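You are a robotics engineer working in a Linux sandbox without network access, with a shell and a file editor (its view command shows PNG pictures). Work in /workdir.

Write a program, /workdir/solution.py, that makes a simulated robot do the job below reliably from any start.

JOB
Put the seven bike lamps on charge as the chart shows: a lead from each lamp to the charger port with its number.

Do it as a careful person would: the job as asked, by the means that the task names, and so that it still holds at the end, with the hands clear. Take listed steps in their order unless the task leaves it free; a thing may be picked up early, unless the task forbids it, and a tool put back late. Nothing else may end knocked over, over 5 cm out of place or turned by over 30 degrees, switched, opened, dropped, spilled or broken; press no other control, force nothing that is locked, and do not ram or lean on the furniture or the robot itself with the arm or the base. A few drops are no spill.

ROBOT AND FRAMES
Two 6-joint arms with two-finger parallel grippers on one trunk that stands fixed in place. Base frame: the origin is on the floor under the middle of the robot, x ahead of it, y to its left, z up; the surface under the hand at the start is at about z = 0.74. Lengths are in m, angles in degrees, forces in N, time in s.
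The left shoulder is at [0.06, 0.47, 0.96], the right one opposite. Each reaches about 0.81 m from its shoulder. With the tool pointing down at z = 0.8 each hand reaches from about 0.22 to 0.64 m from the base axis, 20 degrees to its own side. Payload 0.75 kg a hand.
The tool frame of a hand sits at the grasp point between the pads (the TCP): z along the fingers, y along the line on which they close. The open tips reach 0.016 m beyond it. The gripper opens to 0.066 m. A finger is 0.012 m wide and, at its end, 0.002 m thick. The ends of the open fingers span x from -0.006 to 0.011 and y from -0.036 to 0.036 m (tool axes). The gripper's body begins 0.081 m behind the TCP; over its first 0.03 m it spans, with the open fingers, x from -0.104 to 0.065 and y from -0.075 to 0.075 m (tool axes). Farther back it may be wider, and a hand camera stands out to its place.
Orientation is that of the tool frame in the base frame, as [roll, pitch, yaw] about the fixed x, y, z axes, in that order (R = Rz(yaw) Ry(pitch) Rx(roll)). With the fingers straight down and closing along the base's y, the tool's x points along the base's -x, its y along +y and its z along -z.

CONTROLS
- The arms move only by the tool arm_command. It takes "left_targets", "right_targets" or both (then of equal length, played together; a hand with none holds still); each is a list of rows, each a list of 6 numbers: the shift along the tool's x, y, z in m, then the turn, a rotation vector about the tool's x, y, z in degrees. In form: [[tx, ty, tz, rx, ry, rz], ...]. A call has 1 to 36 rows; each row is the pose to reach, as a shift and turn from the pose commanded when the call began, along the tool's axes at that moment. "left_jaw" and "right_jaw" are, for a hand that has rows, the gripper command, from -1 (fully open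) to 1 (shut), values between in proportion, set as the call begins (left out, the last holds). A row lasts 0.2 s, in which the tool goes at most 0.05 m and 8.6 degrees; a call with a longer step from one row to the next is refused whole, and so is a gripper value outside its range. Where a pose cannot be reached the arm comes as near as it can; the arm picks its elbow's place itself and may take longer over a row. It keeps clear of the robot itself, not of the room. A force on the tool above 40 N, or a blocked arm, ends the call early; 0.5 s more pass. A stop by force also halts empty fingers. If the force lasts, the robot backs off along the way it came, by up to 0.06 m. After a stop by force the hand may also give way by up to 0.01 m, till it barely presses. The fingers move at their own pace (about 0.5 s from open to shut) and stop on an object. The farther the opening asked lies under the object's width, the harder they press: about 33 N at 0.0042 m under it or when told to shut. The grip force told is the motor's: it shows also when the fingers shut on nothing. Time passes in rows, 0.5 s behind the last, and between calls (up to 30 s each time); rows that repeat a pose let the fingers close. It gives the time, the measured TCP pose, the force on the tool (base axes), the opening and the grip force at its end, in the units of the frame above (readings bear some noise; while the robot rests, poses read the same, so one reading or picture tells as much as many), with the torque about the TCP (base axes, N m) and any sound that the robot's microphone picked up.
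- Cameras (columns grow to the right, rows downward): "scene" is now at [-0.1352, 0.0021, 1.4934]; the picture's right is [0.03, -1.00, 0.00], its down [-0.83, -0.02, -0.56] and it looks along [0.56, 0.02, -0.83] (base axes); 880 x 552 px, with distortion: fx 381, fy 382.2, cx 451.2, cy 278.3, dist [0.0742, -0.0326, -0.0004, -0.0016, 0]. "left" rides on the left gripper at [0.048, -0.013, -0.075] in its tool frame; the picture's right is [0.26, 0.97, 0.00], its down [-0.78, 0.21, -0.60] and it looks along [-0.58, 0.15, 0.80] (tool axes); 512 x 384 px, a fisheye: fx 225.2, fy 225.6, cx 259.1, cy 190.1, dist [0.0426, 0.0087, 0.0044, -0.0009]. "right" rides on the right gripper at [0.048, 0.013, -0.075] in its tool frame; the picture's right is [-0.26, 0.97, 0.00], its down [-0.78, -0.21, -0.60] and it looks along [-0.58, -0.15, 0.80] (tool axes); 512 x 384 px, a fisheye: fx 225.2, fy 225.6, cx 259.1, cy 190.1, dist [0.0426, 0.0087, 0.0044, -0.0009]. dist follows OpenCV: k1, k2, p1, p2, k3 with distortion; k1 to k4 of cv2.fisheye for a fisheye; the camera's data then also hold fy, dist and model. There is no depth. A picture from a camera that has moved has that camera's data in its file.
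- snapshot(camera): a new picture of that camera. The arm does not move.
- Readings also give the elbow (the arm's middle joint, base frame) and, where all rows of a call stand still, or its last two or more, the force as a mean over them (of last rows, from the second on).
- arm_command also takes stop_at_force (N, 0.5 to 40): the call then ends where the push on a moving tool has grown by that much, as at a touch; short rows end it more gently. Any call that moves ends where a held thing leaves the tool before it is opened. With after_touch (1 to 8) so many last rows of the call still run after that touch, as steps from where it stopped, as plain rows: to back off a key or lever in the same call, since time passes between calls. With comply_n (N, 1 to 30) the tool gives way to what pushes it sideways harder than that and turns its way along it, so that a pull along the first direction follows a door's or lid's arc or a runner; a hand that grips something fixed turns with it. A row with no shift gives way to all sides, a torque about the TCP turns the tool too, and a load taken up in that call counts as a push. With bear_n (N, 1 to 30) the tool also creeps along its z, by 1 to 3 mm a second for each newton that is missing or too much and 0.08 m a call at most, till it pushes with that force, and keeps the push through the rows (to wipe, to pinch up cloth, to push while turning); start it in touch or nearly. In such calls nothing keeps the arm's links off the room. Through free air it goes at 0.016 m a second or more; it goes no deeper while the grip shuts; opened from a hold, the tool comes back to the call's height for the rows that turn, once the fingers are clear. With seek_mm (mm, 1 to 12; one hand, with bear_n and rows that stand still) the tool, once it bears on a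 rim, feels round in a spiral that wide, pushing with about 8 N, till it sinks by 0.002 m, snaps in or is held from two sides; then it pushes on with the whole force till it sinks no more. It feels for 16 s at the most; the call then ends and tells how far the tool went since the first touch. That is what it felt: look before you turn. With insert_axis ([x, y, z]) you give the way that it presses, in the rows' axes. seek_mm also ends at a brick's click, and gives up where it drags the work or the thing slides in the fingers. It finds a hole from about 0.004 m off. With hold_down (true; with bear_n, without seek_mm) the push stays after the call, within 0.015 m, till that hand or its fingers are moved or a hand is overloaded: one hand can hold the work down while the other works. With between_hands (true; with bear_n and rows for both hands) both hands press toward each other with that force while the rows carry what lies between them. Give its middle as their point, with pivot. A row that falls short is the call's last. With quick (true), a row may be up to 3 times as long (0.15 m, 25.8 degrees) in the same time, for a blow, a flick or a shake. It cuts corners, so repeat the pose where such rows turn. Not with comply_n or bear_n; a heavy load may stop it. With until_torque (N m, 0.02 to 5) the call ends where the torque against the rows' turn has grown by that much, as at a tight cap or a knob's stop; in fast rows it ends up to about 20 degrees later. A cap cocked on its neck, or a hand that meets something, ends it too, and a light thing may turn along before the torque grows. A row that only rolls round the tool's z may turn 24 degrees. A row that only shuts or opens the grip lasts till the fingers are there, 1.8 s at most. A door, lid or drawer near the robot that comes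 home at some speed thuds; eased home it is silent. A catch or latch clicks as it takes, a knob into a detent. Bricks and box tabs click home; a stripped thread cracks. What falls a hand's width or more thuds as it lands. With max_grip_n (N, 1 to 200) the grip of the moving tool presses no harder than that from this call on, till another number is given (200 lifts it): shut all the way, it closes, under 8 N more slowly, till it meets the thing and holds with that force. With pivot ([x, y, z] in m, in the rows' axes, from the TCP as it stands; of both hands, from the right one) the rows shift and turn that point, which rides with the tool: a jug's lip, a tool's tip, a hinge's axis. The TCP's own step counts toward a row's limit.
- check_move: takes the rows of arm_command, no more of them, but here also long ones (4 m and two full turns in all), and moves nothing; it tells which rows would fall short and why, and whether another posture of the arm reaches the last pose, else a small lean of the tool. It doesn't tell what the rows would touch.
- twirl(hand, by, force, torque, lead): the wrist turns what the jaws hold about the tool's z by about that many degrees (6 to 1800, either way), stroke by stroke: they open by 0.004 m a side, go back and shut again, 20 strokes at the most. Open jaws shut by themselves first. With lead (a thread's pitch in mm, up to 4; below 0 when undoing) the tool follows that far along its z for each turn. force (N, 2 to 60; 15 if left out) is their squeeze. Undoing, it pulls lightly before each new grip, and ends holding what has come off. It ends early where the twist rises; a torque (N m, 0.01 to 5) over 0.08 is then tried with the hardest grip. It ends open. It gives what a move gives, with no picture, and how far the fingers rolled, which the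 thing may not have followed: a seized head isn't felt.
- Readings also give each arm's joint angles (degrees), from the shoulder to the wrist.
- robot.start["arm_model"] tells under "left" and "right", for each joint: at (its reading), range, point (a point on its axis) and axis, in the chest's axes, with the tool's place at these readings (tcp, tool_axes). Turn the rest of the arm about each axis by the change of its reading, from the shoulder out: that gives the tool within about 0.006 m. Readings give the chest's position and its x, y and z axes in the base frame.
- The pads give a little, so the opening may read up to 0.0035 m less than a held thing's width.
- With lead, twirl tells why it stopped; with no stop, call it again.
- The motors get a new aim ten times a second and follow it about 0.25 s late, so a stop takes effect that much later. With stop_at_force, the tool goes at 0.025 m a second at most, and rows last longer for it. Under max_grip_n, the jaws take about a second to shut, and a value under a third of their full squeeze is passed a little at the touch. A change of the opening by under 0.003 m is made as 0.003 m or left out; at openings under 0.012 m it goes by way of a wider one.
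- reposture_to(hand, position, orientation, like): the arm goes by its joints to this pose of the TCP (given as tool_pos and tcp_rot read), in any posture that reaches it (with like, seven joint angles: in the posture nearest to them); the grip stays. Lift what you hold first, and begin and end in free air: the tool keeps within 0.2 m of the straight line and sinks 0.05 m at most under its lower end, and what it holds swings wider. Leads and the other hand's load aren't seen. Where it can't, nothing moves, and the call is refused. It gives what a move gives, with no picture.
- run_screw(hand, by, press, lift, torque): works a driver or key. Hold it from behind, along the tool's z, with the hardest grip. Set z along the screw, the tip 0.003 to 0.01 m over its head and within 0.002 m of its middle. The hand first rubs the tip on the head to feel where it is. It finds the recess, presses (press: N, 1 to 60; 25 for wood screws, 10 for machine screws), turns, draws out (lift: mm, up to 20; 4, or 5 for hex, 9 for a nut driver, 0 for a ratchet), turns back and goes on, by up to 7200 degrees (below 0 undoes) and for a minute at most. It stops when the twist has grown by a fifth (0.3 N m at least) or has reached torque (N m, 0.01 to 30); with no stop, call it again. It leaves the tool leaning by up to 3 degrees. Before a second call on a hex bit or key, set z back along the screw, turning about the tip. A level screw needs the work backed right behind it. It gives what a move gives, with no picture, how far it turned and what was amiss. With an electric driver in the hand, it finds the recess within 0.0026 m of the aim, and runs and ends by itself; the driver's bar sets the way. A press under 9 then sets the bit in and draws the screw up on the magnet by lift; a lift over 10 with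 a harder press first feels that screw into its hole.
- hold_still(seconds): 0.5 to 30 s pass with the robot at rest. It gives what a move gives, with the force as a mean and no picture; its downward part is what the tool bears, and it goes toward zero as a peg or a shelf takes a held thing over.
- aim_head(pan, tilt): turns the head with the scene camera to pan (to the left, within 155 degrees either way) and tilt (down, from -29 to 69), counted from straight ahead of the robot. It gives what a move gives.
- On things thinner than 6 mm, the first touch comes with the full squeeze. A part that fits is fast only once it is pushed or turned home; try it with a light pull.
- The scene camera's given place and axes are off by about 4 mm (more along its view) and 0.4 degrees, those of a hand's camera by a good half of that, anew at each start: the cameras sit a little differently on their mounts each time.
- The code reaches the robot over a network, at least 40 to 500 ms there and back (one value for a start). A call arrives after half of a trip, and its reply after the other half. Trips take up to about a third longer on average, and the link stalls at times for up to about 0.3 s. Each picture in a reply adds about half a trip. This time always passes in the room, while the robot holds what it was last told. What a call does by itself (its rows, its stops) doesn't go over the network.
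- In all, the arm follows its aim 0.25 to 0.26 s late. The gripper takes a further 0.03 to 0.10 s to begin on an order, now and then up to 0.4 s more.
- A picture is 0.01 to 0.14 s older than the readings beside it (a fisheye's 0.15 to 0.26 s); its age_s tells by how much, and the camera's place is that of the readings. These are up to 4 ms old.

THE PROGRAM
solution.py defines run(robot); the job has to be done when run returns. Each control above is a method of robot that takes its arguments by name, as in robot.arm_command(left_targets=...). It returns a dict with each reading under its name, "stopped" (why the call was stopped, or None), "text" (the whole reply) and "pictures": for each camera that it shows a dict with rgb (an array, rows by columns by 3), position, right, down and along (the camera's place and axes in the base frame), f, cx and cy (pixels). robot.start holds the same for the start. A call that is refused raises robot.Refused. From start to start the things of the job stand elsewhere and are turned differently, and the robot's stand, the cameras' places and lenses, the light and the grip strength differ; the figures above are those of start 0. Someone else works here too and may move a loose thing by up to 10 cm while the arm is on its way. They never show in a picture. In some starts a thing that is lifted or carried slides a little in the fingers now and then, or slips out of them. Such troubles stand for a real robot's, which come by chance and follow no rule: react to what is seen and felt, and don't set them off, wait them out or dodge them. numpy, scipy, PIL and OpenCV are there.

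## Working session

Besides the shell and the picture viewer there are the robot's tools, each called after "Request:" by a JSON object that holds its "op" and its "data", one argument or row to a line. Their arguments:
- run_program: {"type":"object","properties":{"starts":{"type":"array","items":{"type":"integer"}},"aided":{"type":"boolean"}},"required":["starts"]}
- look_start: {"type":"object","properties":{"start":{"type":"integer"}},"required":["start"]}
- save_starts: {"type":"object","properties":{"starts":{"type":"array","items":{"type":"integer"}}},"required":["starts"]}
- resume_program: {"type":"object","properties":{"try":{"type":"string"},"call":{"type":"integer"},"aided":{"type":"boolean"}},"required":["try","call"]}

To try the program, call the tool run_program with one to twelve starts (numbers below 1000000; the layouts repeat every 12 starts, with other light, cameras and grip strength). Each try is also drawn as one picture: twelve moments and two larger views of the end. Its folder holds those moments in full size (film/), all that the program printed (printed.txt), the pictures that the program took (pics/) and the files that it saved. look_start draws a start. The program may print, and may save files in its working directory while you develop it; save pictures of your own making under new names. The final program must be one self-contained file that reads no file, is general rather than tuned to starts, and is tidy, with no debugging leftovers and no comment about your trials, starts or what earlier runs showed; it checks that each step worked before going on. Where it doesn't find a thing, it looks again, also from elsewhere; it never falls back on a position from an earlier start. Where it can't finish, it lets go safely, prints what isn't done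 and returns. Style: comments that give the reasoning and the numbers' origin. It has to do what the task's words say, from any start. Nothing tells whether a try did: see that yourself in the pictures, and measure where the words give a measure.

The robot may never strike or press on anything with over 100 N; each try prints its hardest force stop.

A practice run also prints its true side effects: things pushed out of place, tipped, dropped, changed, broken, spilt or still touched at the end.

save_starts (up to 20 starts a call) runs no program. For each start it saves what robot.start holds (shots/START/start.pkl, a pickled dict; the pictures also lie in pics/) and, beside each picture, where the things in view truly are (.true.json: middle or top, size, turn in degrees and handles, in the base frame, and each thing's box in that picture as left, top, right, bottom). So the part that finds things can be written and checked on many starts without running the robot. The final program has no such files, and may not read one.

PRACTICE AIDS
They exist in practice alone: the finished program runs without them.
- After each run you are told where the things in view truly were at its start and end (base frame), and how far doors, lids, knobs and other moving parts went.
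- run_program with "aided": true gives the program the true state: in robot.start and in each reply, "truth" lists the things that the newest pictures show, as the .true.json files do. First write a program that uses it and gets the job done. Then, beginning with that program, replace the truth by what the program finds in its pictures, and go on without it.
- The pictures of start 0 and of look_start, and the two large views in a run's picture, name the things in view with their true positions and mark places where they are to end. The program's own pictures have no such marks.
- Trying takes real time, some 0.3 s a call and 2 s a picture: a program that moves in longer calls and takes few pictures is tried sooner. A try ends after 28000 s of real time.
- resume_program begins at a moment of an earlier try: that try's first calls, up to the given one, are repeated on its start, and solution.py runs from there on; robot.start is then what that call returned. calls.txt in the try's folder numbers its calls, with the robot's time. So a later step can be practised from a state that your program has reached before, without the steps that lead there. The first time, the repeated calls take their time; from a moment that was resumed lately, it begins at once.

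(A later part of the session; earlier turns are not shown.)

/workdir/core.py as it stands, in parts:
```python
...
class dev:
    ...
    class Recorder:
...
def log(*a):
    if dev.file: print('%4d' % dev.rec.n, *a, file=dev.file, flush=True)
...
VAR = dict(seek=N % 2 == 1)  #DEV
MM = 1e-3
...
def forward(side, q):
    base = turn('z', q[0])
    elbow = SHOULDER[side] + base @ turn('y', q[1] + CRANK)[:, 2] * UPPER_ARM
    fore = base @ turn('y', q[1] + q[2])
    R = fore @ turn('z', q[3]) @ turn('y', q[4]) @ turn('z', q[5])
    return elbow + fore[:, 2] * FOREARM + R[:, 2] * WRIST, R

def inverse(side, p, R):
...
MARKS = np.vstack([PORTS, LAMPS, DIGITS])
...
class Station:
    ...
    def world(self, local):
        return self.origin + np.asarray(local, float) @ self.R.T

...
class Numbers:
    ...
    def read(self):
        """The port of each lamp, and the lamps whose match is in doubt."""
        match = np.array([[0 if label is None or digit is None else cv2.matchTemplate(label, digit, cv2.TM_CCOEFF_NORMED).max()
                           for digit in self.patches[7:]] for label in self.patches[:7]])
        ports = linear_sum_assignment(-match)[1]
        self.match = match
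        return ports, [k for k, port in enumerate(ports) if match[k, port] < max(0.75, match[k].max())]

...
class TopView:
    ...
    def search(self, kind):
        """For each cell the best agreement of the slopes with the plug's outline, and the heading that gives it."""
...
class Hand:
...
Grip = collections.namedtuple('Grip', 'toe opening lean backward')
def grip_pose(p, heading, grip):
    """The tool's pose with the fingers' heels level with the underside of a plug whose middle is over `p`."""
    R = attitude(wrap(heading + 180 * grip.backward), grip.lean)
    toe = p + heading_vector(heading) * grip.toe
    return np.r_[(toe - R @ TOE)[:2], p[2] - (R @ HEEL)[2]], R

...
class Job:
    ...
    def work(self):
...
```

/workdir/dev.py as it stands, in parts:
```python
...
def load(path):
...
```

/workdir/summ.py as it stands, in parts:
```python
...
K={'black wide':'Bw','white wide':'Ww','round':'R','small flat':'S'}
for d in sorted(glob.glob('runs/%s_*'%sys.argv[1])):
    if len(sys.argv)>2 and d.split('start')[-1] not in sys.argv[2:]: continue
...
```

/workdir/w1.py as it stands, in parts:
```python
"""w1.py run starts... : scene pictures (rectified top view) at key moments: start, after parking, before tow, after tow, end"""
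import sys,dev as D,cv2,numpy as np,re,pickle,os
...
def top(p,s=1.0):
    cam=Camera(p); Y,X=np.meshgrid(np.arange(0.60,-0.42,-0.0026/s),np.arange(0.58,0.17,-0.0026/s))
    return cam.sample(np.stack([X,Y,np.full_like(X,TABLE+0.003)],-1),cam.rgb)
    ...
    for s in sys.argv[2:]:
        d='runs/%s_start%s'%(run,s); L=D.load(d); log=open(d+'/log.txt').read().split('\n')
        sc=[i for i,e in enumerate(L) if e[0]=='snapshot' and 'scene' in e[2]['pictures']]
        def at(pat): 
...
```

View /tmp/a.png

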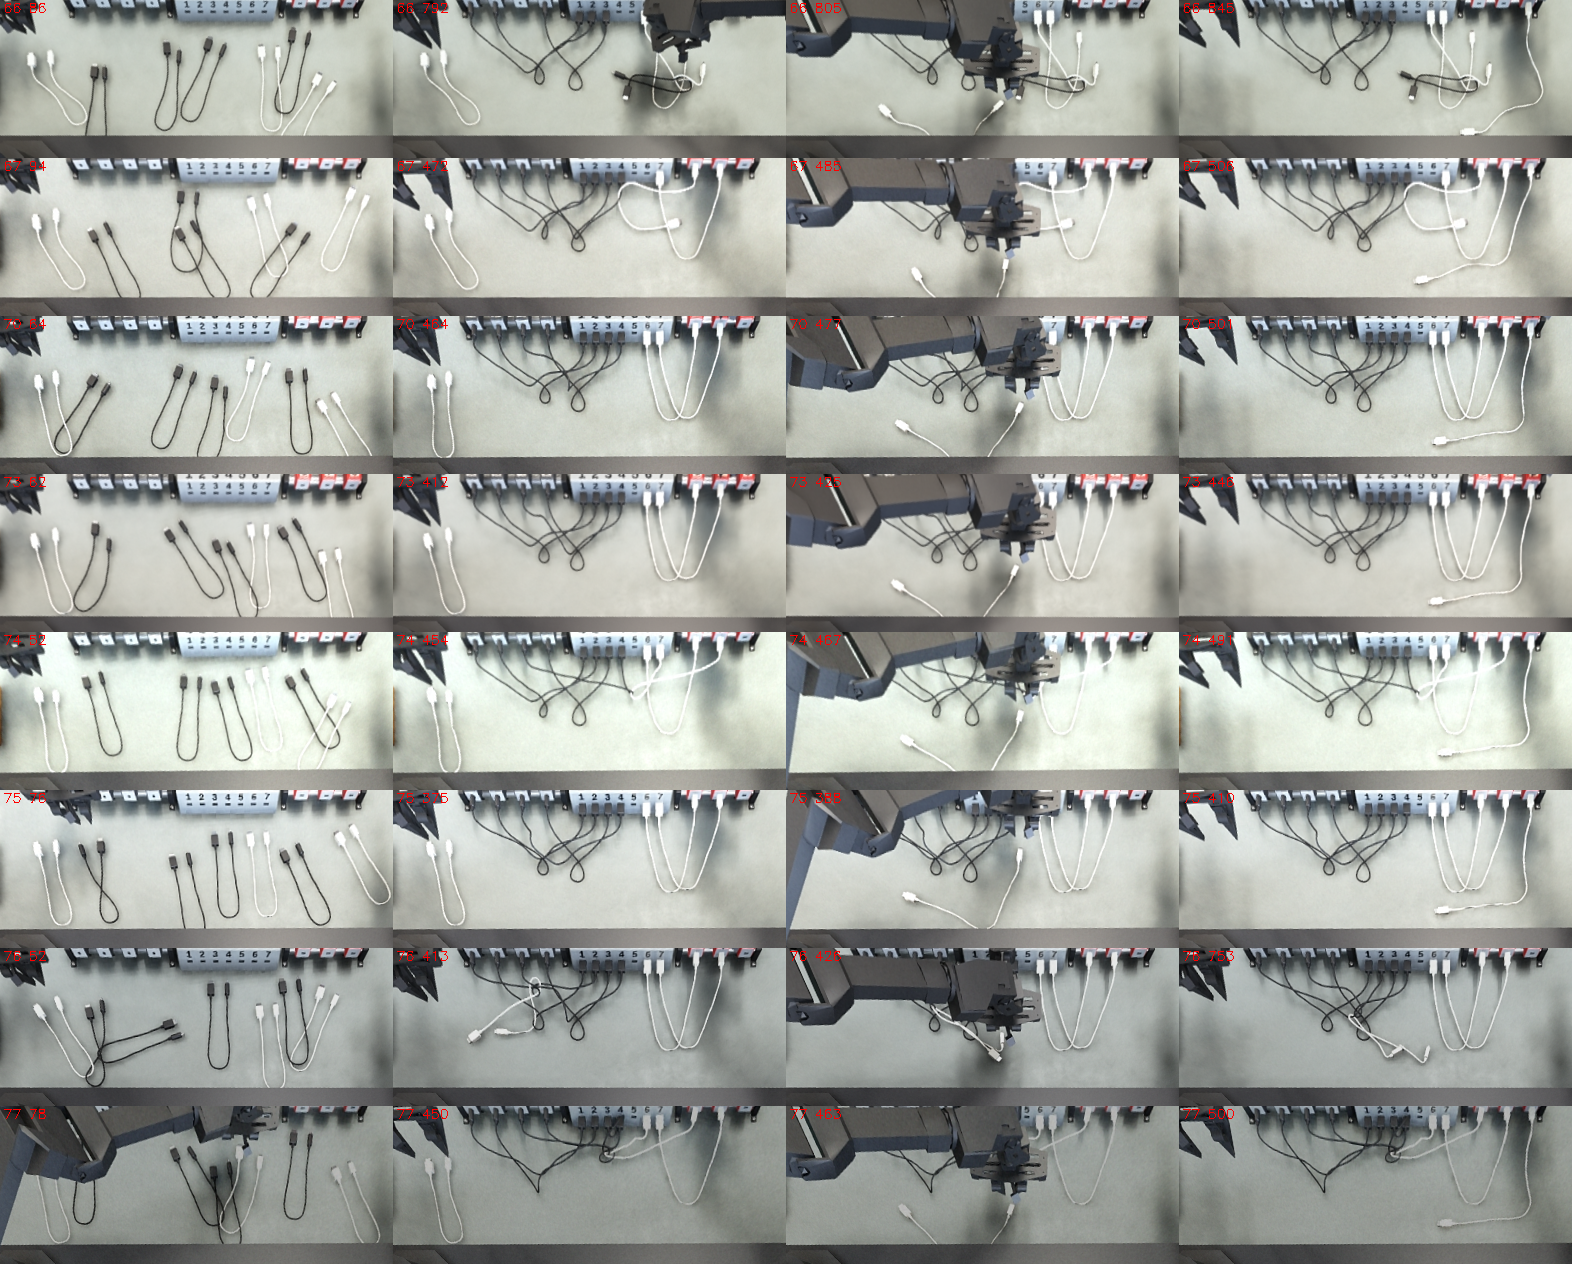

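```bash
cd /workdir; cat > seq.py <<'E'
"""seq.py run start first count : rectified scene pictures in sequence"""
import sys,dev as D,cv2,numpy as np
from w1 import top
rows=[]
run=sys.argv[1]; S=1.3; per=3
for spec in sys.argv[2:]:
    s,a,n=map(int,spec.split(':'))
    L=D.load('runs/%s_start%s'%(run,s))
    sc=[i for i,e in enumerate(L) if e[0]=='snapshot' and 'scene' in e[2]['pictures']][a:a+n]
    for i in sc:
        im=np.ascontiguousarray(top(L[i][2]['pictures']['scene'],S)); cv2.putText(im,'%s %d'%(s,i),(3,12),0,0.45,(255,0,0),1); rows.append(im)
while len(rows)%per: rows.append(rows[0]*0)
cv2.imwrite('/tmp/a.png',np.vstack([np.hstack(rows[k:k+per]) for k in range(0,len(rows),per)])[...,::-1])
E
python seq.py 018 68:0:3 71:0:6 72:0:6 76:0:3; head -40 runs/018_start68/log.txt | cut -c1-260
```

```text
   3 station [522.6   7.3 740. ] -0.06707747544486457 5.454391518753255
   5 calibrate right 19
   7 calibrate right 14
   9 calibrate right 7
  11 view 0.437 -0.283 we(416,-228,-17)0.91 st(404,-269,-17)0.94 we(453,-56,0)0.88 be(460,-140,-11)0.87 st(440,-94,-0)0.90 rd(453,-181,-12)0.87 rd(421,2,-21)0.78
  13 view 0.437 -0.183 we(453,-57,-0)0.91 we(418,-229,-17)0.90 st(407,-270,-18)0.91 st(440,-94,0)0.90 be(459,-140,-11)0.86 be(437,40,-21)0.85 rd(420,2,-21)0.88 rd(452,-181,-12)0.85
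  15 view 0.437 -0.053 we(454,-57,0)0.93 we(417,-229,-17)0.89 be(408,143,-30)0.88 be(459,-140,-11)0.88 st(441,-95,-0)0.91 be(437,40,-22)0.86 st(406,-270,-17)0.88 rd(388,106,-29)0.88 rd(453,-181,-14)0.87 rd(422,1,-22)0.84 st(479,203,10)0.80
  18 calibrate left 19
  20 calibrate left 14
  22 calibrate left 9
  24 view 0.438 0.337 be(408,142,-29)0.86 be(504,345,7)0.81 rd(510,303,7)0.83 rd(389,106,-31)0.79 st(378,146,139)0.67
  26 view 0.438 0.217 we(455,242,2)0.94 be(504,345,8)0.89 be(438,41,-22)0.87 rd(388,106,-30)0.87 we(454,-58,1)0.81 be(408,142,-29)0.81 rd(422,1,-26)0.82 rd(510,303,8)0.77 we(412,33,-57)0.63
  28 view 0.438 0.077 we(453,242,1)0.92 we(454,-58,-1)0.92 st(441,-95,-0)0.95 st(479,202,10)0.92 be(408,142,-29)0.86 be(460,-140,-11)0.84 rd(421,2,-22)0.88 be(437,40,-23)0.81 rd(388,106,-30)0.86 rd(444,-178,-19)0.78 rd(510,303,10)0.69
  28 ports [2 1 4 3 6 7 5] leads [('black wide', array([ 459.4, -140.1]), array([ 453. , -181.3])), ('black wide', array([407.9, 142.9]), array([387.7, 106.1])), ('black wide', array([504.1, 344.6]), array([509.5, 303. ])), ('black wide', array([437.7,  40.7])
  28 plan [('b', 0.14, 1), ('b', 0.34, 2), ('b', 0.04, 3), ('b', -0.14, 4), ('w', -0.06, 6), ('w', -0.23, 7), ('w', 0.24, 5)]
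  28 ROOM white wide stray 1 0.4623382157688174 [array([454.8, 242.2,   1.7]), array([478.5, 202.3,   9.9])]
  30 view 0.455 0.242 we(455,242,2)0.93 st(479,202,10)0.95 be(504,344,7)0.87 be(438,40,-26)0.85 be(408,142,-28)0.81 rd(510,303,7)0.83 rd(422,1,-26)0.76
  30 -- shift white wide [0.4 0.5]
  32 hover left white wide Grip(toe=0.005, opening=0.027000000000000003, lean=10, backward=False) match 0.95 [-0.8  0.4  0.7] at [454.1 242.5   2.6] [1, 2, 7, 9, 15]
  32    clear [ 0.   0.   0.   0.   0.   0.   2.5  2.5  2.5  0.   0.   0.  17.  17.  17.   0.   0.   0.   4.6  4.6  4.6] Grip(toe=0.005, opening=0.032, lean=10, backward=False)
  35 take off [-1.   0.4 -0. ] dz 0.2 gap 16.8
  35 spot 1.0 [420.  506.   -0.1] [0.4 0.5]
  42 view 0.463 0.202 we(483,207,-48)0.92 be(504,345,7)0.88 we(454,-58,-0)0.87 be(437,41,-22)0.85 be(414,159,-82)0.80 rd(422,1,-26)0.82 rd(509,303,8)0.78 rd(523,306,22)0.63
  44 view 0.393 0.202 be(504,345,8)0.88 be(438,41,-23)0.87 rd(380,124,-77)0.88 be(414,159,-81)0.81 rd(422,1,-26)0.85
  46 view 0.463 0.292 st(483,206,-49)0.96 we(442,503,49)0.86 be(414,160,-82)0.84 be(504,345,7)0.80 rd(510,303,8)0.76
  48 view 0.463 0.112 st(482,208,-49)0.94 be(414,159,-82)0.84 be(437,40,-25)0.82 rd(422,2,-23)0.82 rd(510,303,9)0.73
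  50 view 0.453 0.157 st(482,207,-49)0.94 be(437,40,-25)0.85 we(454,-58,-1)0.83 be(504,344,9)0.81 be(414,159,-82)0.80 rd(509,303,8)0.72 rd(422,1,-26)0.70 rd(412,11,-17)0.70
  52 view 0.453 0.257 be(414,159,-82)0.84 be(504,345,8)0.84 be(437,40,-27)0.75 rd(509,303,8)0.77
  54 view 0.373 0.217 we(483,207,-48)0.96 rd(380,124,-77)0.89 be(414,159,-81)0.83 rd(422,1,-27)0.80 rd(315,292,121)0.65 rd(313,306,-91)0.63
  56 view 0.453 0.057 we(453,-58,-1)0.94 st(441,-95,-1)0.92 st(482,208,-48)0.90 be(414,159,-81)0.84 rd(421,2,-23)0.87 be(437,40,-23)0.82 be(460,-140,-11)0.78
  58 view 0.373 0.077 be(414,159,-81)0.87 be(437,40,-23)0.83 rd(380,125,-74)0.85 st(337,287,171)0.77 rd(319,283,121)0.77 we(353,259,-151)0.63 rd(510,303,10)0.61
  58    moved black wide [408.2 142.5 -28.1] [413.7 159.2 -80.9]
  58    moved round [387.7 106.1 -29. ] [380.1 124.5 -76.9]
  58    moved white wide [420.  506.   -0.1] [441.7 502.9  49.4]
  58    moved small flat [478.5 201.8  10.1] [336.9 287.2 171.2]
  58 -- shift small flat [0.4 0.5]
  60 hover left small flat Grip(toe=-0.005, opening=0.022000000000000002, lean=10, backward=True) match 0.53 [ 0.8 -0.5  4.5] at [337.7 286.7 175.7] [4, 5, 6, 8, 9]
  60    clear [ 38.2  28.   26.2  57.7  49.3  41.2  31.3  18.3  16.1  64.9  56.6  48.4  95.   60.   32.3 118.2  66.6  32.   77.8  48.1  22.1] Grip(toe=-0.011, opening=0.018000000000000002, lean=10, backward=True)
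  63 take off [-1.7  0.4  0.1] dz 0.2 gap 2.2
  63 spot 4.6 [348.  458.   34.9] [0.4 0.5]
```

View /tmp/a.png

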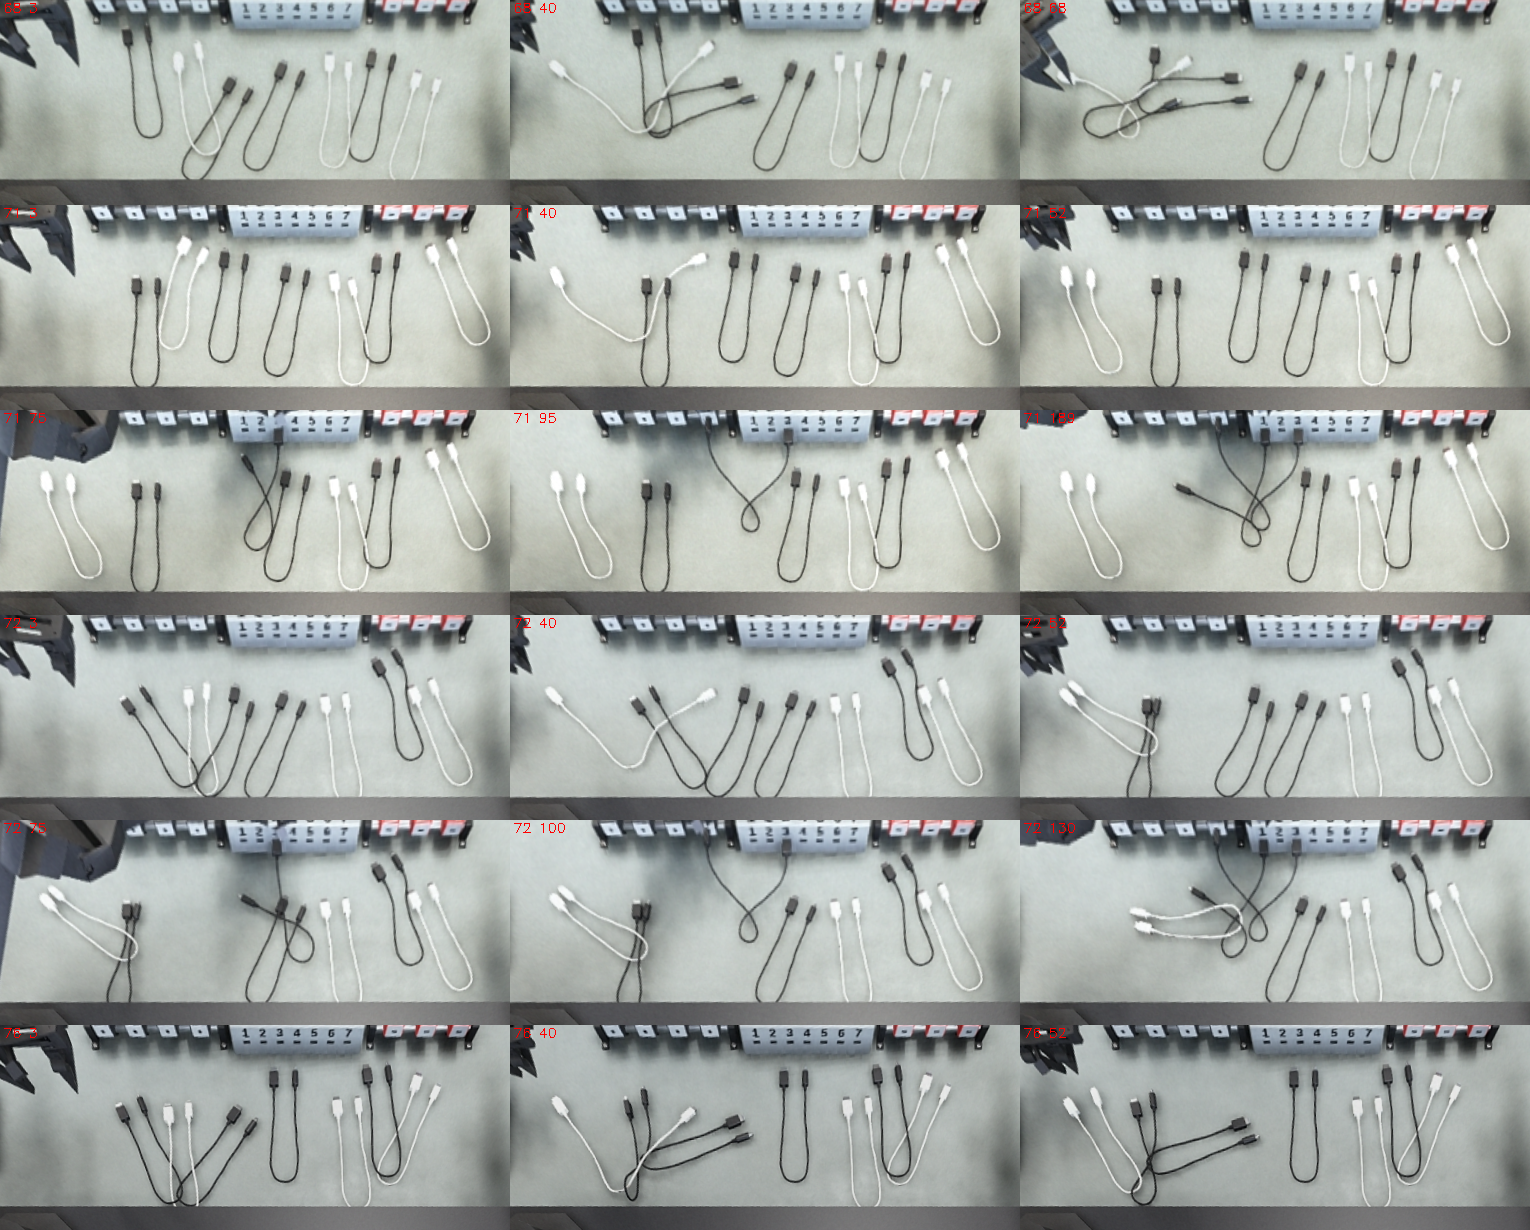

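```bash
cd /workdir
cat > noh.py <<'E'
"""noh.py run : crops of failed hovers / cable grips"""
import sys,dev as D,cv2,numpy as np,re,glob
ims=[]
for d in sorted(glob.glob('runs/%s_*'%sys.argv[1])):
    L=D.load(d); log=open(d+'/log.txt').read().split('\n'); last=[]
    for k,l in enumerate(log):
        m=re.search(r'hover (\w+) (.*) Grip.*match (-?[\d.]+) .* at \[(.*?)\]',l)
        if not m: continue
        t=next((x for x in log[k+1:k+6] if ' take ' in x),None)
        g=float(t.split()[-1]) if t and float(m[3])>0.5 else None
        if float(m[3])>0.5 and (g is None or g>7): continue
        at=np.array(m[4].split(),float)
        if any(np.linalg.norm(at[:2]-a[:2])<15 and n==m[2] for a,n in last): continue
        last.append((at,m[2])); i=int(l[:4])
        while L[i][0]!='snapshot': i-=1
        rgb=list(L[i][2]['pictures'].values())[0]['rgb']
        im=np.ascontiguousarray(cv2.resize(rgb[10:210,150:370],(198,180),interpolation=cv2.INTER_AREA))
        cv2.putText(im,'%s %d %s %s g%s'%(d[-2:],i,m[2][0]+m[2][-1],m[3],g),(2,12),0,0.42,(255,0,0),1); ims.append(im)
print(len(ims))
a=int(sys.argv[2]); ims=ims[a:a+48]
while len(ims)%8: ims.append(ims[0]*0)
cv2.imwrite('/tmp/a.png',np.vstack([np.hstack(ims[k:k+8]) for k in range(0,len(ims),8)])[...,::-1])
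E
python noh.py 018 0
```

```text
58
```

View /tmp/a.png

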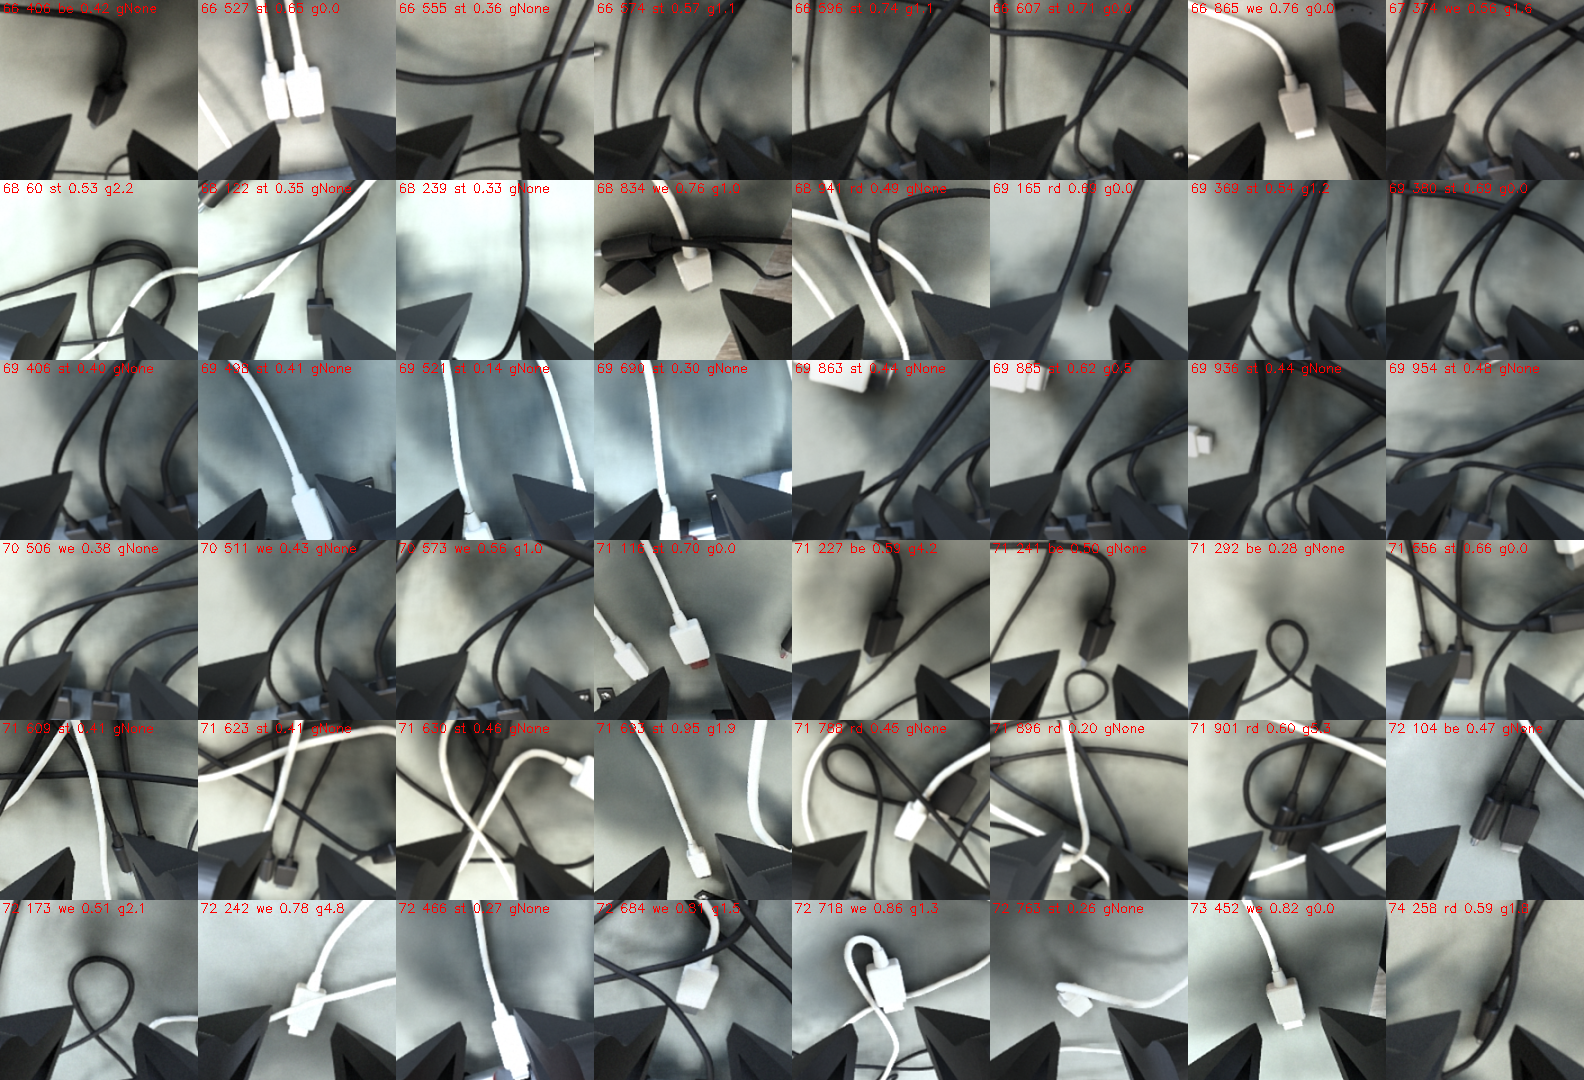

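```bash
cd /workdir; cat devlib.py; cp core.py core018.py; mkdir -p data; cat > dump.py <<'E'
"""dump.py core run starts : replay and keep the calibrated cameras -> data/RUN_S.pkl"""
import sys,os,pickle,importlib,dev as D,numpy as np,cv2
C=importlib.import_module(sys.argv[1]); run=sys.argv[2]
for s in sys.argv[3:]:
    C.VAR['seek']=int(s)%2==1
    rec=D.Recorder(None,replay='/workdir/runs/%s_start%s'%(run,s),save=False); D.REC[0]=rec
    out=[]
    def pack(c): return dict(p=c.p,R=c.R,clear=np.packbits(c.clear>0.5),call=rec.n)
    fp=C.find_plugs
    def find(camera,station,*a):
        f=fp(camera,station,*a); out.append(dict(what='view',found=[(k.name,p,c) for k,p,c in f],station=(*station.origin[:2],station.heading),**pack(camera))); return f
    hv=C.Job.hover; lk=C.Job.look; st=C.Job.sitting; last={}
    def look(self,*a,**k): last['c']=c=lk(self,*a,**k); return c
    def hover(self,hand,plug,grip):
        before=plug.place.copy(); r=hv(self,hand,plug,grip); out.append(dict(what='hover',kind=plug.kind.name,before=before,after=plug.place.copy(),ok=r is not None,**pack(last['c']))); return r
    def sitting(self,camera,plug):
        r=st(self,camera,plug); out.append(dict(what='sitting',kind=plug.kind.name,socket=plug.socket,out=r,snapped=plug.snapped,station=(*self.station.origin[:2],self.station.heading),**pack(camera))); return r
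    C.find_plugs,C.Job.hover,C.Job.look,C.Job.sitting=find,hover,look,sitting
    C.LIMIT=1e9
    job=C.Job(rec)
    try: job.work()
    except D.Stop: pass
    except Exception as e: print('ERR',e)
    C.find_plugs,C.Job.hover,C.Job.look,C.Job.sitting=fp,hv,lk,st
    pickle.dump(out,open('data/%s_%s.pkl'%(run,s),'wb')); print(s,rec.n,len(rec.old),len(out),flush=True)
E
(OMP_NUM_THREADS=1 nohup python dump.py core018 018 68 66 70 72 74 76 > /tmp/d1.txt 2>&1 &) ; (OMP_NUM_THREADS=1 nohup python dump.py core018 018 71 67 69 73 75 77 > /tmp/d2.txt 2>&1 &); sleep 5; cat /tmp/d1.txt /tmp/d2.txt
```

```text
import os, pickle, time, sys
np.set_printoptions(precision=1, suppress=True, linewidth=220)
class dev:
    class Stop(BaseException): pass
    T0, rec, file = time.time(), None, None
    real = staticmethod(lambda: int(time.time() - dev.T0))
    @staticmethod
    def start_number():
        try: return int(os.getcwd().split('start')[-1])
        except ValueError: return 0
    @staticmethod
    def begin(robot):
        try: dev.file = open('log.txt', 'w')
        except OSError: return robot
        dev.rec = dev.Recorder(robot); return dev.rec
    class Recorder:
        def __init__(s, robot):
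            s.robot, s.n, s.start, s.Refused = robot, 0, robot.start, robot.Refused; s.put(('start', {}, s.start, 0))
        def put(s, e):
            with open('rec%03d.pkl' % (s.n // 80), 'ab') as f: pickle.dump(e, f)
        def __getattr__(s, name):
            def call(**k):
                t = time.time(); s.n += 1
                try: r = getattr(s.robot, name)(**k)
                except s.Refused as x: s.put((name, k, str(x), 0)); raise
                s.put((name, k, r, time.time() - t)); return r
            return call
def log(*a):
    if dev.file: print('%4d' % dev.rec.n, *a, file=dev.file, flush=True)
```

```bash
cd /workdir; cat > sm.py <<'E'
import sys,glob,re
for d in sorted(glob.glob('runs/%s_*'%sys.argv[1])):
    on=False; buf=[]
    for l in open(d+'/log.txt'):
        l=l.rstrip()
        if '== connect' in l or 'ROOM' in l or l[5:].startswith('CHECK'):
            if any('PROBE' in b or 'SEEK' in b for b in buf): print(d[-2:],' | '.join(buf))
            on=sys.argv[2] in l and 'connect' in l; buf=[re.search(r'socket \d+',l)[0][7:]] if on else []
        elif on:
            if 'see' in l[:12]: 
                t='see'+re.search(r'\[.*?\]',l)[0]
                if buf[-1].startswith('see') : buf[-1]=t
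                else: buf.append(t)
            elif 'held' in l[:14]: h=re.search(r'match (\S+)',l)[1]
            elif re.search('PROBE|SEEK|DRIVE|regrip|pull|again',l): buf.append(re.sub(r'\s+',' ',re.sub(r'\] \[.*','] ',l[5:].strip())))
            elif 'sitting' in l: buf.append('sit'+re.sub(r'\s+',' ',l.split('match')[1]))
    if any('PROBE' in b or 'SEEK' in b for b in buf): print(d[-2:],' | '.join(buf))
E
python sm.py 018 'small flat' | sed 's/  */ /g' | cut -c1-700
```

```text
66 12 | see[ 2.1 1.1 -1.2] | PROBE no [-1.4 0.6 0.7] 3.7s | DRIVE 12 no [-5.1 0.1 3.3] | DRIVE 16 no [-6.2 -0. 4.4] | see[-4.1 -0.2 3. ] | sit 0.96 [ 4.6 -0. 0. -1. 0.1] | regrip gap 11.9 [ 1.4 -0. 11.3] | DRIVE 12 no [-5.7 -0.8 7.6] | sit 0.93 [ 7.4 1.3 -0.1 -1.3 -5.9] | regrip gap 0.0 [ 3.9 -0. 11.9] | sit 0.95 [ 7.5 1.2 -0.1 -1.2 -5.8] | regrip gap 0.0 [ 3.5 0. 12.1] | sit 0.95 [ 7.7 1.4 -0.1 -1.3 -5.2] | regrip gap 0.0 [ 4.1 0. 10.9]
66 13 | see[ 1.8 1.3 -0. ] | PROBE no [-4.1 -0. -0.1] 3.7s | DRIVE 12 snap [-8.3 -0.4 0.1] | sit 0.96 [-0.1 0.1 0. -0.8 -0.3]
67 11 | see[ 2. 2.5 -0.1] | STOP right stopped in row 3 (right hand): it sank and bears again, or is held from two sides; the commanded pose is now t | SEEK snap [-7.2 -0.5 0.7] 5.7s | sit 0.96 [ 0.2 0.1 0. -0.9 0. ]
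67 12 | see[ 1.7 2.4 -0.5] | STOP right stopped in row 3 (right hand): it sank and bears again, or is held from two sides; the commanded pose is now t | SEEK snap [-7. -0.7 1.8] 7.1s | sit 0.96 [ 0.3 0.1 0. -0.9 0.2]
67 13 | see[1.6 1.9 0.5] | STOP right stopped in row 3 (right hand): it sank and bears again, or is held from two sides; the commanded pose is now t | SEEK snap [-7.2 -0.6 2.1] 9.2s | sit 0.96 [ 0.9 -0.1 0. -0.9 0.3]
68 11 | see[ 2. 1.5 -0.5] | PROBE no [-3. -0.6 0.5] 4.0s | DRIVE 12 snap [-7. -0.9 0.2] | sit 0.96 [ 0.6 0. 0. -0.9 -0.1]
68 12 | see[ 1.4 1.7 -0.1] | PROBE no [-2.1 0.2 0.1] 4.1s | DRIVE 12 snap [-7.6 -1.2 0.2] | sit 0.97 [ 0.6 0. 0. -0.9 0.3]
68 13 | see[ 2. 1.5 -0.7] | PROBE no [-1.4 0.6 0.3] 4.0s | DRIVE 12 snap [-6.4 -0.3 0.3] | sit 0.97 [ 0.5 0.1 0. -0.9 0.3]
69 12 | see[2.6 2. 0.1] | SEEK no [-3.4 0. 2.9] 19.7s | see[-3.4 -0.4 1.9] | DRIVE 12 no [-5.1 -0.4 5.4] | see[-4.5 -0.3 2.7] | sit 0.95 [ 5.1 0.2 -0. -1.3 -0.6] | regrip gap 12.0 [-0.4 -0. 15.1] | DRIVE 12 no [-4.4 -0. 6.8] | sit 0.95 [ 6.5 0.4 -0. -1.5 -1.6] | regrip gap 0.0 [-1. 0. 13.3] | sit 0.96 [ 6.5 0.4 -0. -1.4 -0.9] | regrip gap 0.0 [-1.4 0. 13.1] | sit 0.96 [ 6.5 0.4 -0.1 -1.3 -1.4] | regrip gap 0.0 [-1.5 0. 13.3]
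69 11 | see[2. 2.3 0.4] | SEEK no [-2. -0.6 1.4] 19.8s | see[-2. -0.7 1.1] | DRIVE 12 no [-4.1 -0.7 5.7] | see[-3.1 -0.8 4.5] | sit 0.87 [ 5.3 0.3 -0. -1.2 -1. ] | regrip gap 12.0 [ 4. -0. 11.5] | DRIVE 12 no [-4.9 -0.5 7.5] | sit 0.79 [ 7.6 0.6 -0.3 -2.2 -3.3] | regrip gap 0.0 [ 3.8 0. 11.8] | sit 0.88 [ 8.1 0.4 -0.2 -1.6 -2.4] | regrip gap 0.0 [ 5. -0. 13.1] | sit 0.88 [ 7.8 0.5 -0.2 -1.6 -3.3] | regrip gap 0.0 [ 4.4 0. 11.2]
70 11 | see[2.9 1.3 0.1] | PROBE no [-1.9 -0.9 0.3] 3.5s | DRIVE 12 snap [-6.7 -1.1 1. ] | sit 0.96 [ 0.6 0.1 0. -1. -0.2]
70 12 | see[1.8 1. 0.3] | PROBE no [-1.6 -0.5 0.1] 3.5s | DRIVE 12 snap [-7.1 -0.6 0.7] | sit 0.96 [ 0.3 0.2 0. -0.9 -0.3]
70 13 | see[ 2.3 1.7 -1.6] | PROBE no [-1.5 0. -0.3] 3.5s | DRIVE 12 snap [-7.3 -0.3 0.2] | sit 0.97 [-0.3 -0.2 0. -0.9 -0. ]
71 12 | see[2.6 2.2 0.3] | STOP right stopped in row 3 (right hand): it sank and bears again, or is held from two sides; the commanded pose is now t | SEEK snap [-7.8 -0.4 1.9] 14.4s | sit 0.96 [-0. 0.1 0. -0.9 0. ]
71 13 | see[1.5 2.9 0.2] | SEEK no [-1.1 1.5 4.5] 18.5s | see[-0.8 1.4 4.6] | pull 1 [7.5 4.2 9.8] | see[ 2.7 1.8 -0.2] | PROBE no [-2.1 0.2 2. ] 3.4s | see[-1.8 0.4 2. ] | pull 1 [8.5 3.7 6.5] | see[1.6 1.5 0.9] | STOP right stopped in row 3 (right hand): it sank and bears again, or is held from two sides; the commanded pose is now t | SEEK snap [-6.6 -0.6 1.2] 17.1s | sit 0.96 [ 0.6 -0.4 0. -0.9 0.9]
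71 12 | see[ 3. 1.1 -1.2] | SEEK snap [-6.4 -0.5 0.2] 18.5s | sit 0.97 [ 0.5 0.1 -0. -0.9 -0.7]
72 11 | see[ 1.1 0.8 -0.9] | PROBE no [-1. -0.8 -0.7] 4.1s | DRIVE 12 snap [-6.6 0.8 -1. ] | sit 0.96 [ 0.4 -0.2 0. -0.9 0.9]
72 12 | see[ 1.9 1.3 -1.3] | PROBE no [-1.9 -0.5 -1. ] 4.2s | DRIVE 12 no [-6. 0.4 3.2] | DRIVE 16 no [-7. 0.4 4.4] | see[-4.9 0.2 3.2] | sit 0.96 [ 4.5 0.1 -0. -1. 0.2] | regrip gap 11.9 [ 5.6 0. 12. ] | DRIVE 12 no [-4.5 1. 4.5] | sit 0.97 [ 5.2 0.2 -0. -1.1 -0.2] | regrip gap 11.9 [ 4.8 0. 11.8] | DRIVE 12 no [-4.9 0.7 7.2] | sit 0.94 [ 6.9 0.5 -0.1 -1.4 -2.9] | regrip gap 0.0 [ 2.2 0. 11.5] | sit 0.95 [ 7.3 0.5 -0.1 -1.5 -2.6] | regrip gap 0.0 [ 3.9 0. 12. ]
72 13 | see[ 2.2 -2.5 -0.5] | again [ 1.5 -2. -0.6] | PROBE no [-4.6 -2.2 1.2] 3.8s | see[-2.4 -7.4 1.6] | pull 1 [ 7. -5.2 4.9] | see[ 2.5 0.8 -0.5] | again [ 2.2 1.3 -0.5] | SEEK no [-8.2 0.7 0.7] 18.8s | see[-5.3 0.4 0.4] | DRIVE 12 no [-5.6 1.2 0.9] | DRIVE 16 no [-5.6 1.3 0.9] | DRIVE 20 no [-5.8 1.6 0.9] | DRIVE 24 no [-6. 1.6 0.8] | see[-5.3 1.1 0.7] | sit 0.71 [ 2.8 1.5 -0. -0.7 -9.4] | regrip gap 0.0 [ 4. -0. 14.2] | sit 0.42 [ 7.4 2.4 -0.1 -1.1 -7. ] | regrip gap 0.0 [ 4.4 0. 13.6]
73 11 | see[ 2.4 1.6 -0.2] | SEEK no [-2.5 0.5 -0.6] 18.6s | see[-2.3 0.2 -0.3] | DRIVE 12 snap [-7. 1.6 -0.4] | sit 0.96 [ 0. 0.2 0. -0.8 0.3]
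73 12 | see[ 1.3 2.3 -0.3] | STOP right stopped in row 3 (right hand): it sank and bears again, or is held from two sides; the commanded pose is now t | SEEK snap [-6.4 0.3 0.8] 6.5s | sit 0.96 [ 0.4 0.2 0. -1. 0. ]
73 13 | see[ 1.6 2.1 -0.6] | STOP right stopped in row 3 (right hand): it sank and bears again, or is held from two sides; the commanded pose is now t | SEEK snap [-6.6 1. 0.3] 3.6s | sit 0.96 [-0.1 -0.4 0. -0.8 0.8]
74 11 | see[ 2.4 1.2 -0.9] | PROBE no [-0.4 -0.9 0.1] 3.6s | DRIVE 12 snap [-6.3 0.8 0. ] | sit 0.96 [ 0.4 -0.2 0. -0.9 1. ]
74 12 | see[2.6 2.3 0.6] | PROBE no [-1.8 0.2 0.3] 3.6s | DRIVE 12 snap [-7.1 0.6 3.2] | sit 0.96 [ 1.4 0.2 -0. -1. -0.3]
74 13 | see[ 1.9 1.9 -0.4] | PROBE no [-2.3 0.5 -0. ] 3.7s | DRIVE 12 snap [-6.7 0.9 0.5] | sit 0.97 [ 0.3 -0.4 0. -0.9 0.4]
75 11 | see[2.3 1.4 0.5] | STOP right stopped in row 3 (right hand): it sank and bears again, or is held from two sides; the commanded pose is now t | SEEK snap [-6.8 -0.3 1. ] 16.0s | sit 0.94 [ 0.1 0.2 0. -0.9 0.1]
75 12 | see[ 1.9 1.8 -0.6] | STOP right stopped in row 3 (right hand): it sank and bears again, or is held from two sides; the commanded pose is now t | SEEK snap [-7.1 -0.8 1.3] 3.4s | sit 0.95 [-0. 0.4 0. -0.9 -0.4]
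75 13 | see[ 2.7 1.9 -0.2] | SEEK snap [-5.7 0. 1. ] 18.5s | sit 0.96 [ 0.5 -0.6 0. -0.8 0.7]
76 11 | see[ 2.1 1.1 -0.4] | PROBE no [-2.6 -0.4 0.1] 4.4s | DRIVE 12 snap [-6.7 0. -0.2] | sit 0.95 [ 0.6 -0.4 0. -0.9 1.7]
76 12 | see[ 1.3 1.3 -1.1] | PROBE no [-2.1 -0. -0.5] 4.4s | DRIVE 12 snap [-7.3 -0.3 -0. ] | sit 0.96 [ 0.4 0. 0. -0.9 0.3]
77 11 | see[ 1.9 2.1 -0.5] | SEEK no [-3.4 0.5 0.9] 19.3s | see[-3.1 0.1 0.8] | DRIVE 12 snap [-6.8 0.7 0.1] | sit 0.96 [ 0.5 0.4 0. -0.9 -1.9]
77 12 | see[ 1.7 1.7 -0.8] | STOP right stopped in row 3 (right hand): it sank and bears again, or is held from two sides; the commanded pose is now t | SEEK snap [-6.6 0.2 0.1] 8.6s | sit 0.95 [ 0.2 -0.1 0. -0.8 0.8]
77 13 | see[ 2.1 2. -0.5] | STOP right stopped in row 3 (right hand): it sank and bears again, or is held from two sides; the commanded pose is now t | SEEK snap [-6.8 0.2 0.4] 5.0s | sit 0.97 [ 0.2 -0.3 0. -0.8 0.4]
```

```bash
cd /workdir; cat > t9.py <<'E'
from core import *
np.set_printoptions(precision=2,suppress=True)
st=Station(.5205,.01,0)
for side,s,lean in [('right',11,16),('right',12,16),('right',13,16),('right',4,24),('right',6,16),('left',7,16),('left',10,16),('left',0,16),('left',3,24)]:
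    p=st.world(MARKS[s]-[0.0135,0,0.005]); p,R=grip_pose(p,0,Grip(7*MM,0,lean,False)); tip=R.T@(st.world(MARKS[s]+[0.006,0,0])-p)
    q=inverse(side,p,R)
    at=lambda q:(lambda p,R:p+R@tip)(*forward(side,q))
    L=np.stack([(at(q+d)-at(q))/np.radians(0.01) for d in np.eye(6)*0.01])
    C=L.T@np.diag(np.radians(Hand.GIVE))@L*1000; K=np.linalg.inv(C)
    print(side,s,q.round(),'C x',C[0],'K x',K[0],'Kzz',K[2,2].round(2),'Czz',C[2,2].round(2),'dq for 3mm x',inverse(side,p+[.003,0,0],R)-q, 'z per deg',L[:,2]*17.45)
E
python t9.py; grep -n -A14 'small flat socket 12 attempt 0' runs/018_start72/log.txt | cut -c1-200; grep DRIVE runs/018_start*/log.txt | grep -c snap
```

```text
right 11 [ 37.  40.  82. -13.  47.  45.] C x [ 1.75 -1.64  0.55] K x [ 1.85  1.01 -1.07] Kzz 1.44 Czz 1.25 dq for 3mm x [-0.21  0.41 -0.79  0.14  0.33 -0.36] z per deg [ 0.   -9.65 -5.5  -0.67 -0.9  -0.  ]
right 12 [ 31.  34.  92. -13.  41.  40.] C x [ 1.36 -1.24  0.56] K x [ 2.06  0.89 -1.25] Kzz 1.66 Czz 1.13 dq for 3mm x [-0.19  0.39 -0.75  0.15  0.31 -0.35] z per deg [ 0.   -9.13 -5.32 -0.54 -0.98 -0.  ]
right 13 [ 25.  30. 100. -11.  36.  33.] C x [ 1.08 -0.87  0.58] K x [ 2.28  0.73 -1.43] Kzz 1.88 Czz 1.04 dq for 3mm x [-0.16  0.39 -0.74  0.16  0.31 -0.32] z per deg [ 0.   -8.71 -5.18 -0.41 -1.08 -0.  ]
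right 4 [ 51.  61.  47. -22.  59.  60.] C x [ 3.15 -2.64  0.59] K x [ 1.6   1.34 -0.9 ] Kzz 1.11 Czz 1.72 dq for 3mm x [-0.23  0.6  -1.21  0.19  0.48 -0.5 ] z per deg [  0.   -11.2   -6.12  -1.32  -0.89  -0.  ]
right 6 [ 44.  52.  61. -14.  56.  51.] C x [ 2.51 -2.21  0.57] K x [ 1.62  1.15 -0.95] Kzz 1.26 Czz 1.46 dq for 3mm x [-0.22  0.49 -0.97  0.12  0.43 -0.37] z per deg [  0.   -10.5   -5.72  -0.82  -0.81  -0.  ]
left 7 [-14.  26. 107.   7.  31. -20.] C x [0.87 0.44 0.6 ] K x [ 2.52 -0.44 -1.65] Kzz 2.13 Czz 0.96 dq for 3mm x [ 0.1   0.4  -0.74 -0.12  0.33  0.23] z per deg [ 0.   -8.32 -5.06  0.23 -1.21 -0.  ]
left 10 [-35.  38.  85.  13.  45. -44.] C x [1.61 1.5  0.55] K x [ 1.91 -0.97 -1.13] Kzz 1.52 Czz 1.21 dq for 3mm x [ 0.21  0.4  -0.77 -0.14  0.32  0.36] z per deg [ 0.   -9.46 -5.44  0.63 -0.93 -0.  ]
left 0 [-43.  49.  67.  14.  52. -50.] C x [2.31 2.06 0.57] K x [ 1.67 -1.12 -0.99] Kzz 1.32 Czz 1.4 dq for 3mm x [ 0.22  0.45 -0.9  -0.13  0.39  0.37] z per deg [  0.   -10.29  -5.63   0.78  -0.82  -0.  ]
left 3 [-52.  64.  40.  21.  62. -59.] C x [3.31 2.74 0.6 ] K x [ 1.59 -1.36 -0.87] Kzz 1.07 Czz 1.76 dq for 3mm x [ 0.23  0.72 -1.46 -0.19  0.6   0.53] z per deg [  0.   -11.35  -6.18   1.35  -0.91  -0.  ]
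270: 406 == connect small flat socket 12 attempt 0 t 691.2 real 3669
271- 408 view 0.435 -0.267 st(439,-261,-39)0.92 st(452,-149,-10)0.61
272- 408    moved small flat [ 435.3 -266.6   20.9] [ 439.  -261.   -38.6]
273- 408 lean 0.0 16
274- 410 hover right small flat Grip(toe=np.float64(0.00668980551792397), opening=0.027000000000000003, lean=16, backward=False) match 0.97 [ 0.8 -0.3  0.3] at [ 439.8 -261.3  -38.3] []
275- 410    clear [2.  2.  2.  2.  2.  2.  1.2 1.2 1.2] Grip(toe=np.float64(0.00668980551792397), opening=0.027000000000000003, lean=16, backward=False)
276- 413 take off [ 0.3  2.7 -0.4] dz 0.3 gap 11.8
277- 416    held small flat match 0.94 [ 0.3  0.2 -0.1 -0.5 -0.4]
278- 416   see [24.2  1.5 -0.9] [20] t 708.2
279- 420    held small flat match 0.95 [ 0.1  0.1 -0.1  0.2 -0.2]
280- 420   see [ 1.9  1.3 -1.3] [20] t 714.4
281- 422   PROBE no [-1.9 -0.5 -1. ] 4.2s
282- 423   DRIVE 12 no [-6.   0.4  3.2] [-18.4, -3.9, 2.4]
283- 425   DRIVE 16 no [-7.   0.4  4.4] [-17.6, -1.6, -1.5]
284- 427    held small flat match 0.93 [-1.9  0.1 -0.  -4.3 -0.2]
--
422: 634 == connect small flat socket 12 attempt 0 t 1049.4 real 5234
423- 637 view 0.456 -0.234 we(511,-222,-3)0.94
424- 639 view 0.386 -0.234 st(516,-222,-3)0.88 st(330,-22,10)0.87
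425- 641 view 0.456 -0.144 we(512,-238,-21)0.79
426- 643 view 0.456 -0.324 
427- 645 view 0.446 -0.236 we(516,-221,-1)0.90
428- 647 view 0.366 -0.196 st(330,-22,9)0.86 we(518,-228,-9)0.61
429- 649 view 0.446 -0.136 we(514,-240,-23)0.91
430- 651 view 0.446 -0.336 
431- 653 view 0.366 -0.336 
432- 655 view 0.276 -0.286 
433- 657 view 0.446 -0.036 
434- 659 view 0.366 -0.056 st(330,-23,9)0.80 we(417,139,80)0.69
435- 661 view 0.276 -0.086 st(332,-23,9)0.73 we(357,-130,13)0.60
436- 663 view 0.446 0.064 st(447,169,117)0.63 st(471,-54,174)0.61
113
```

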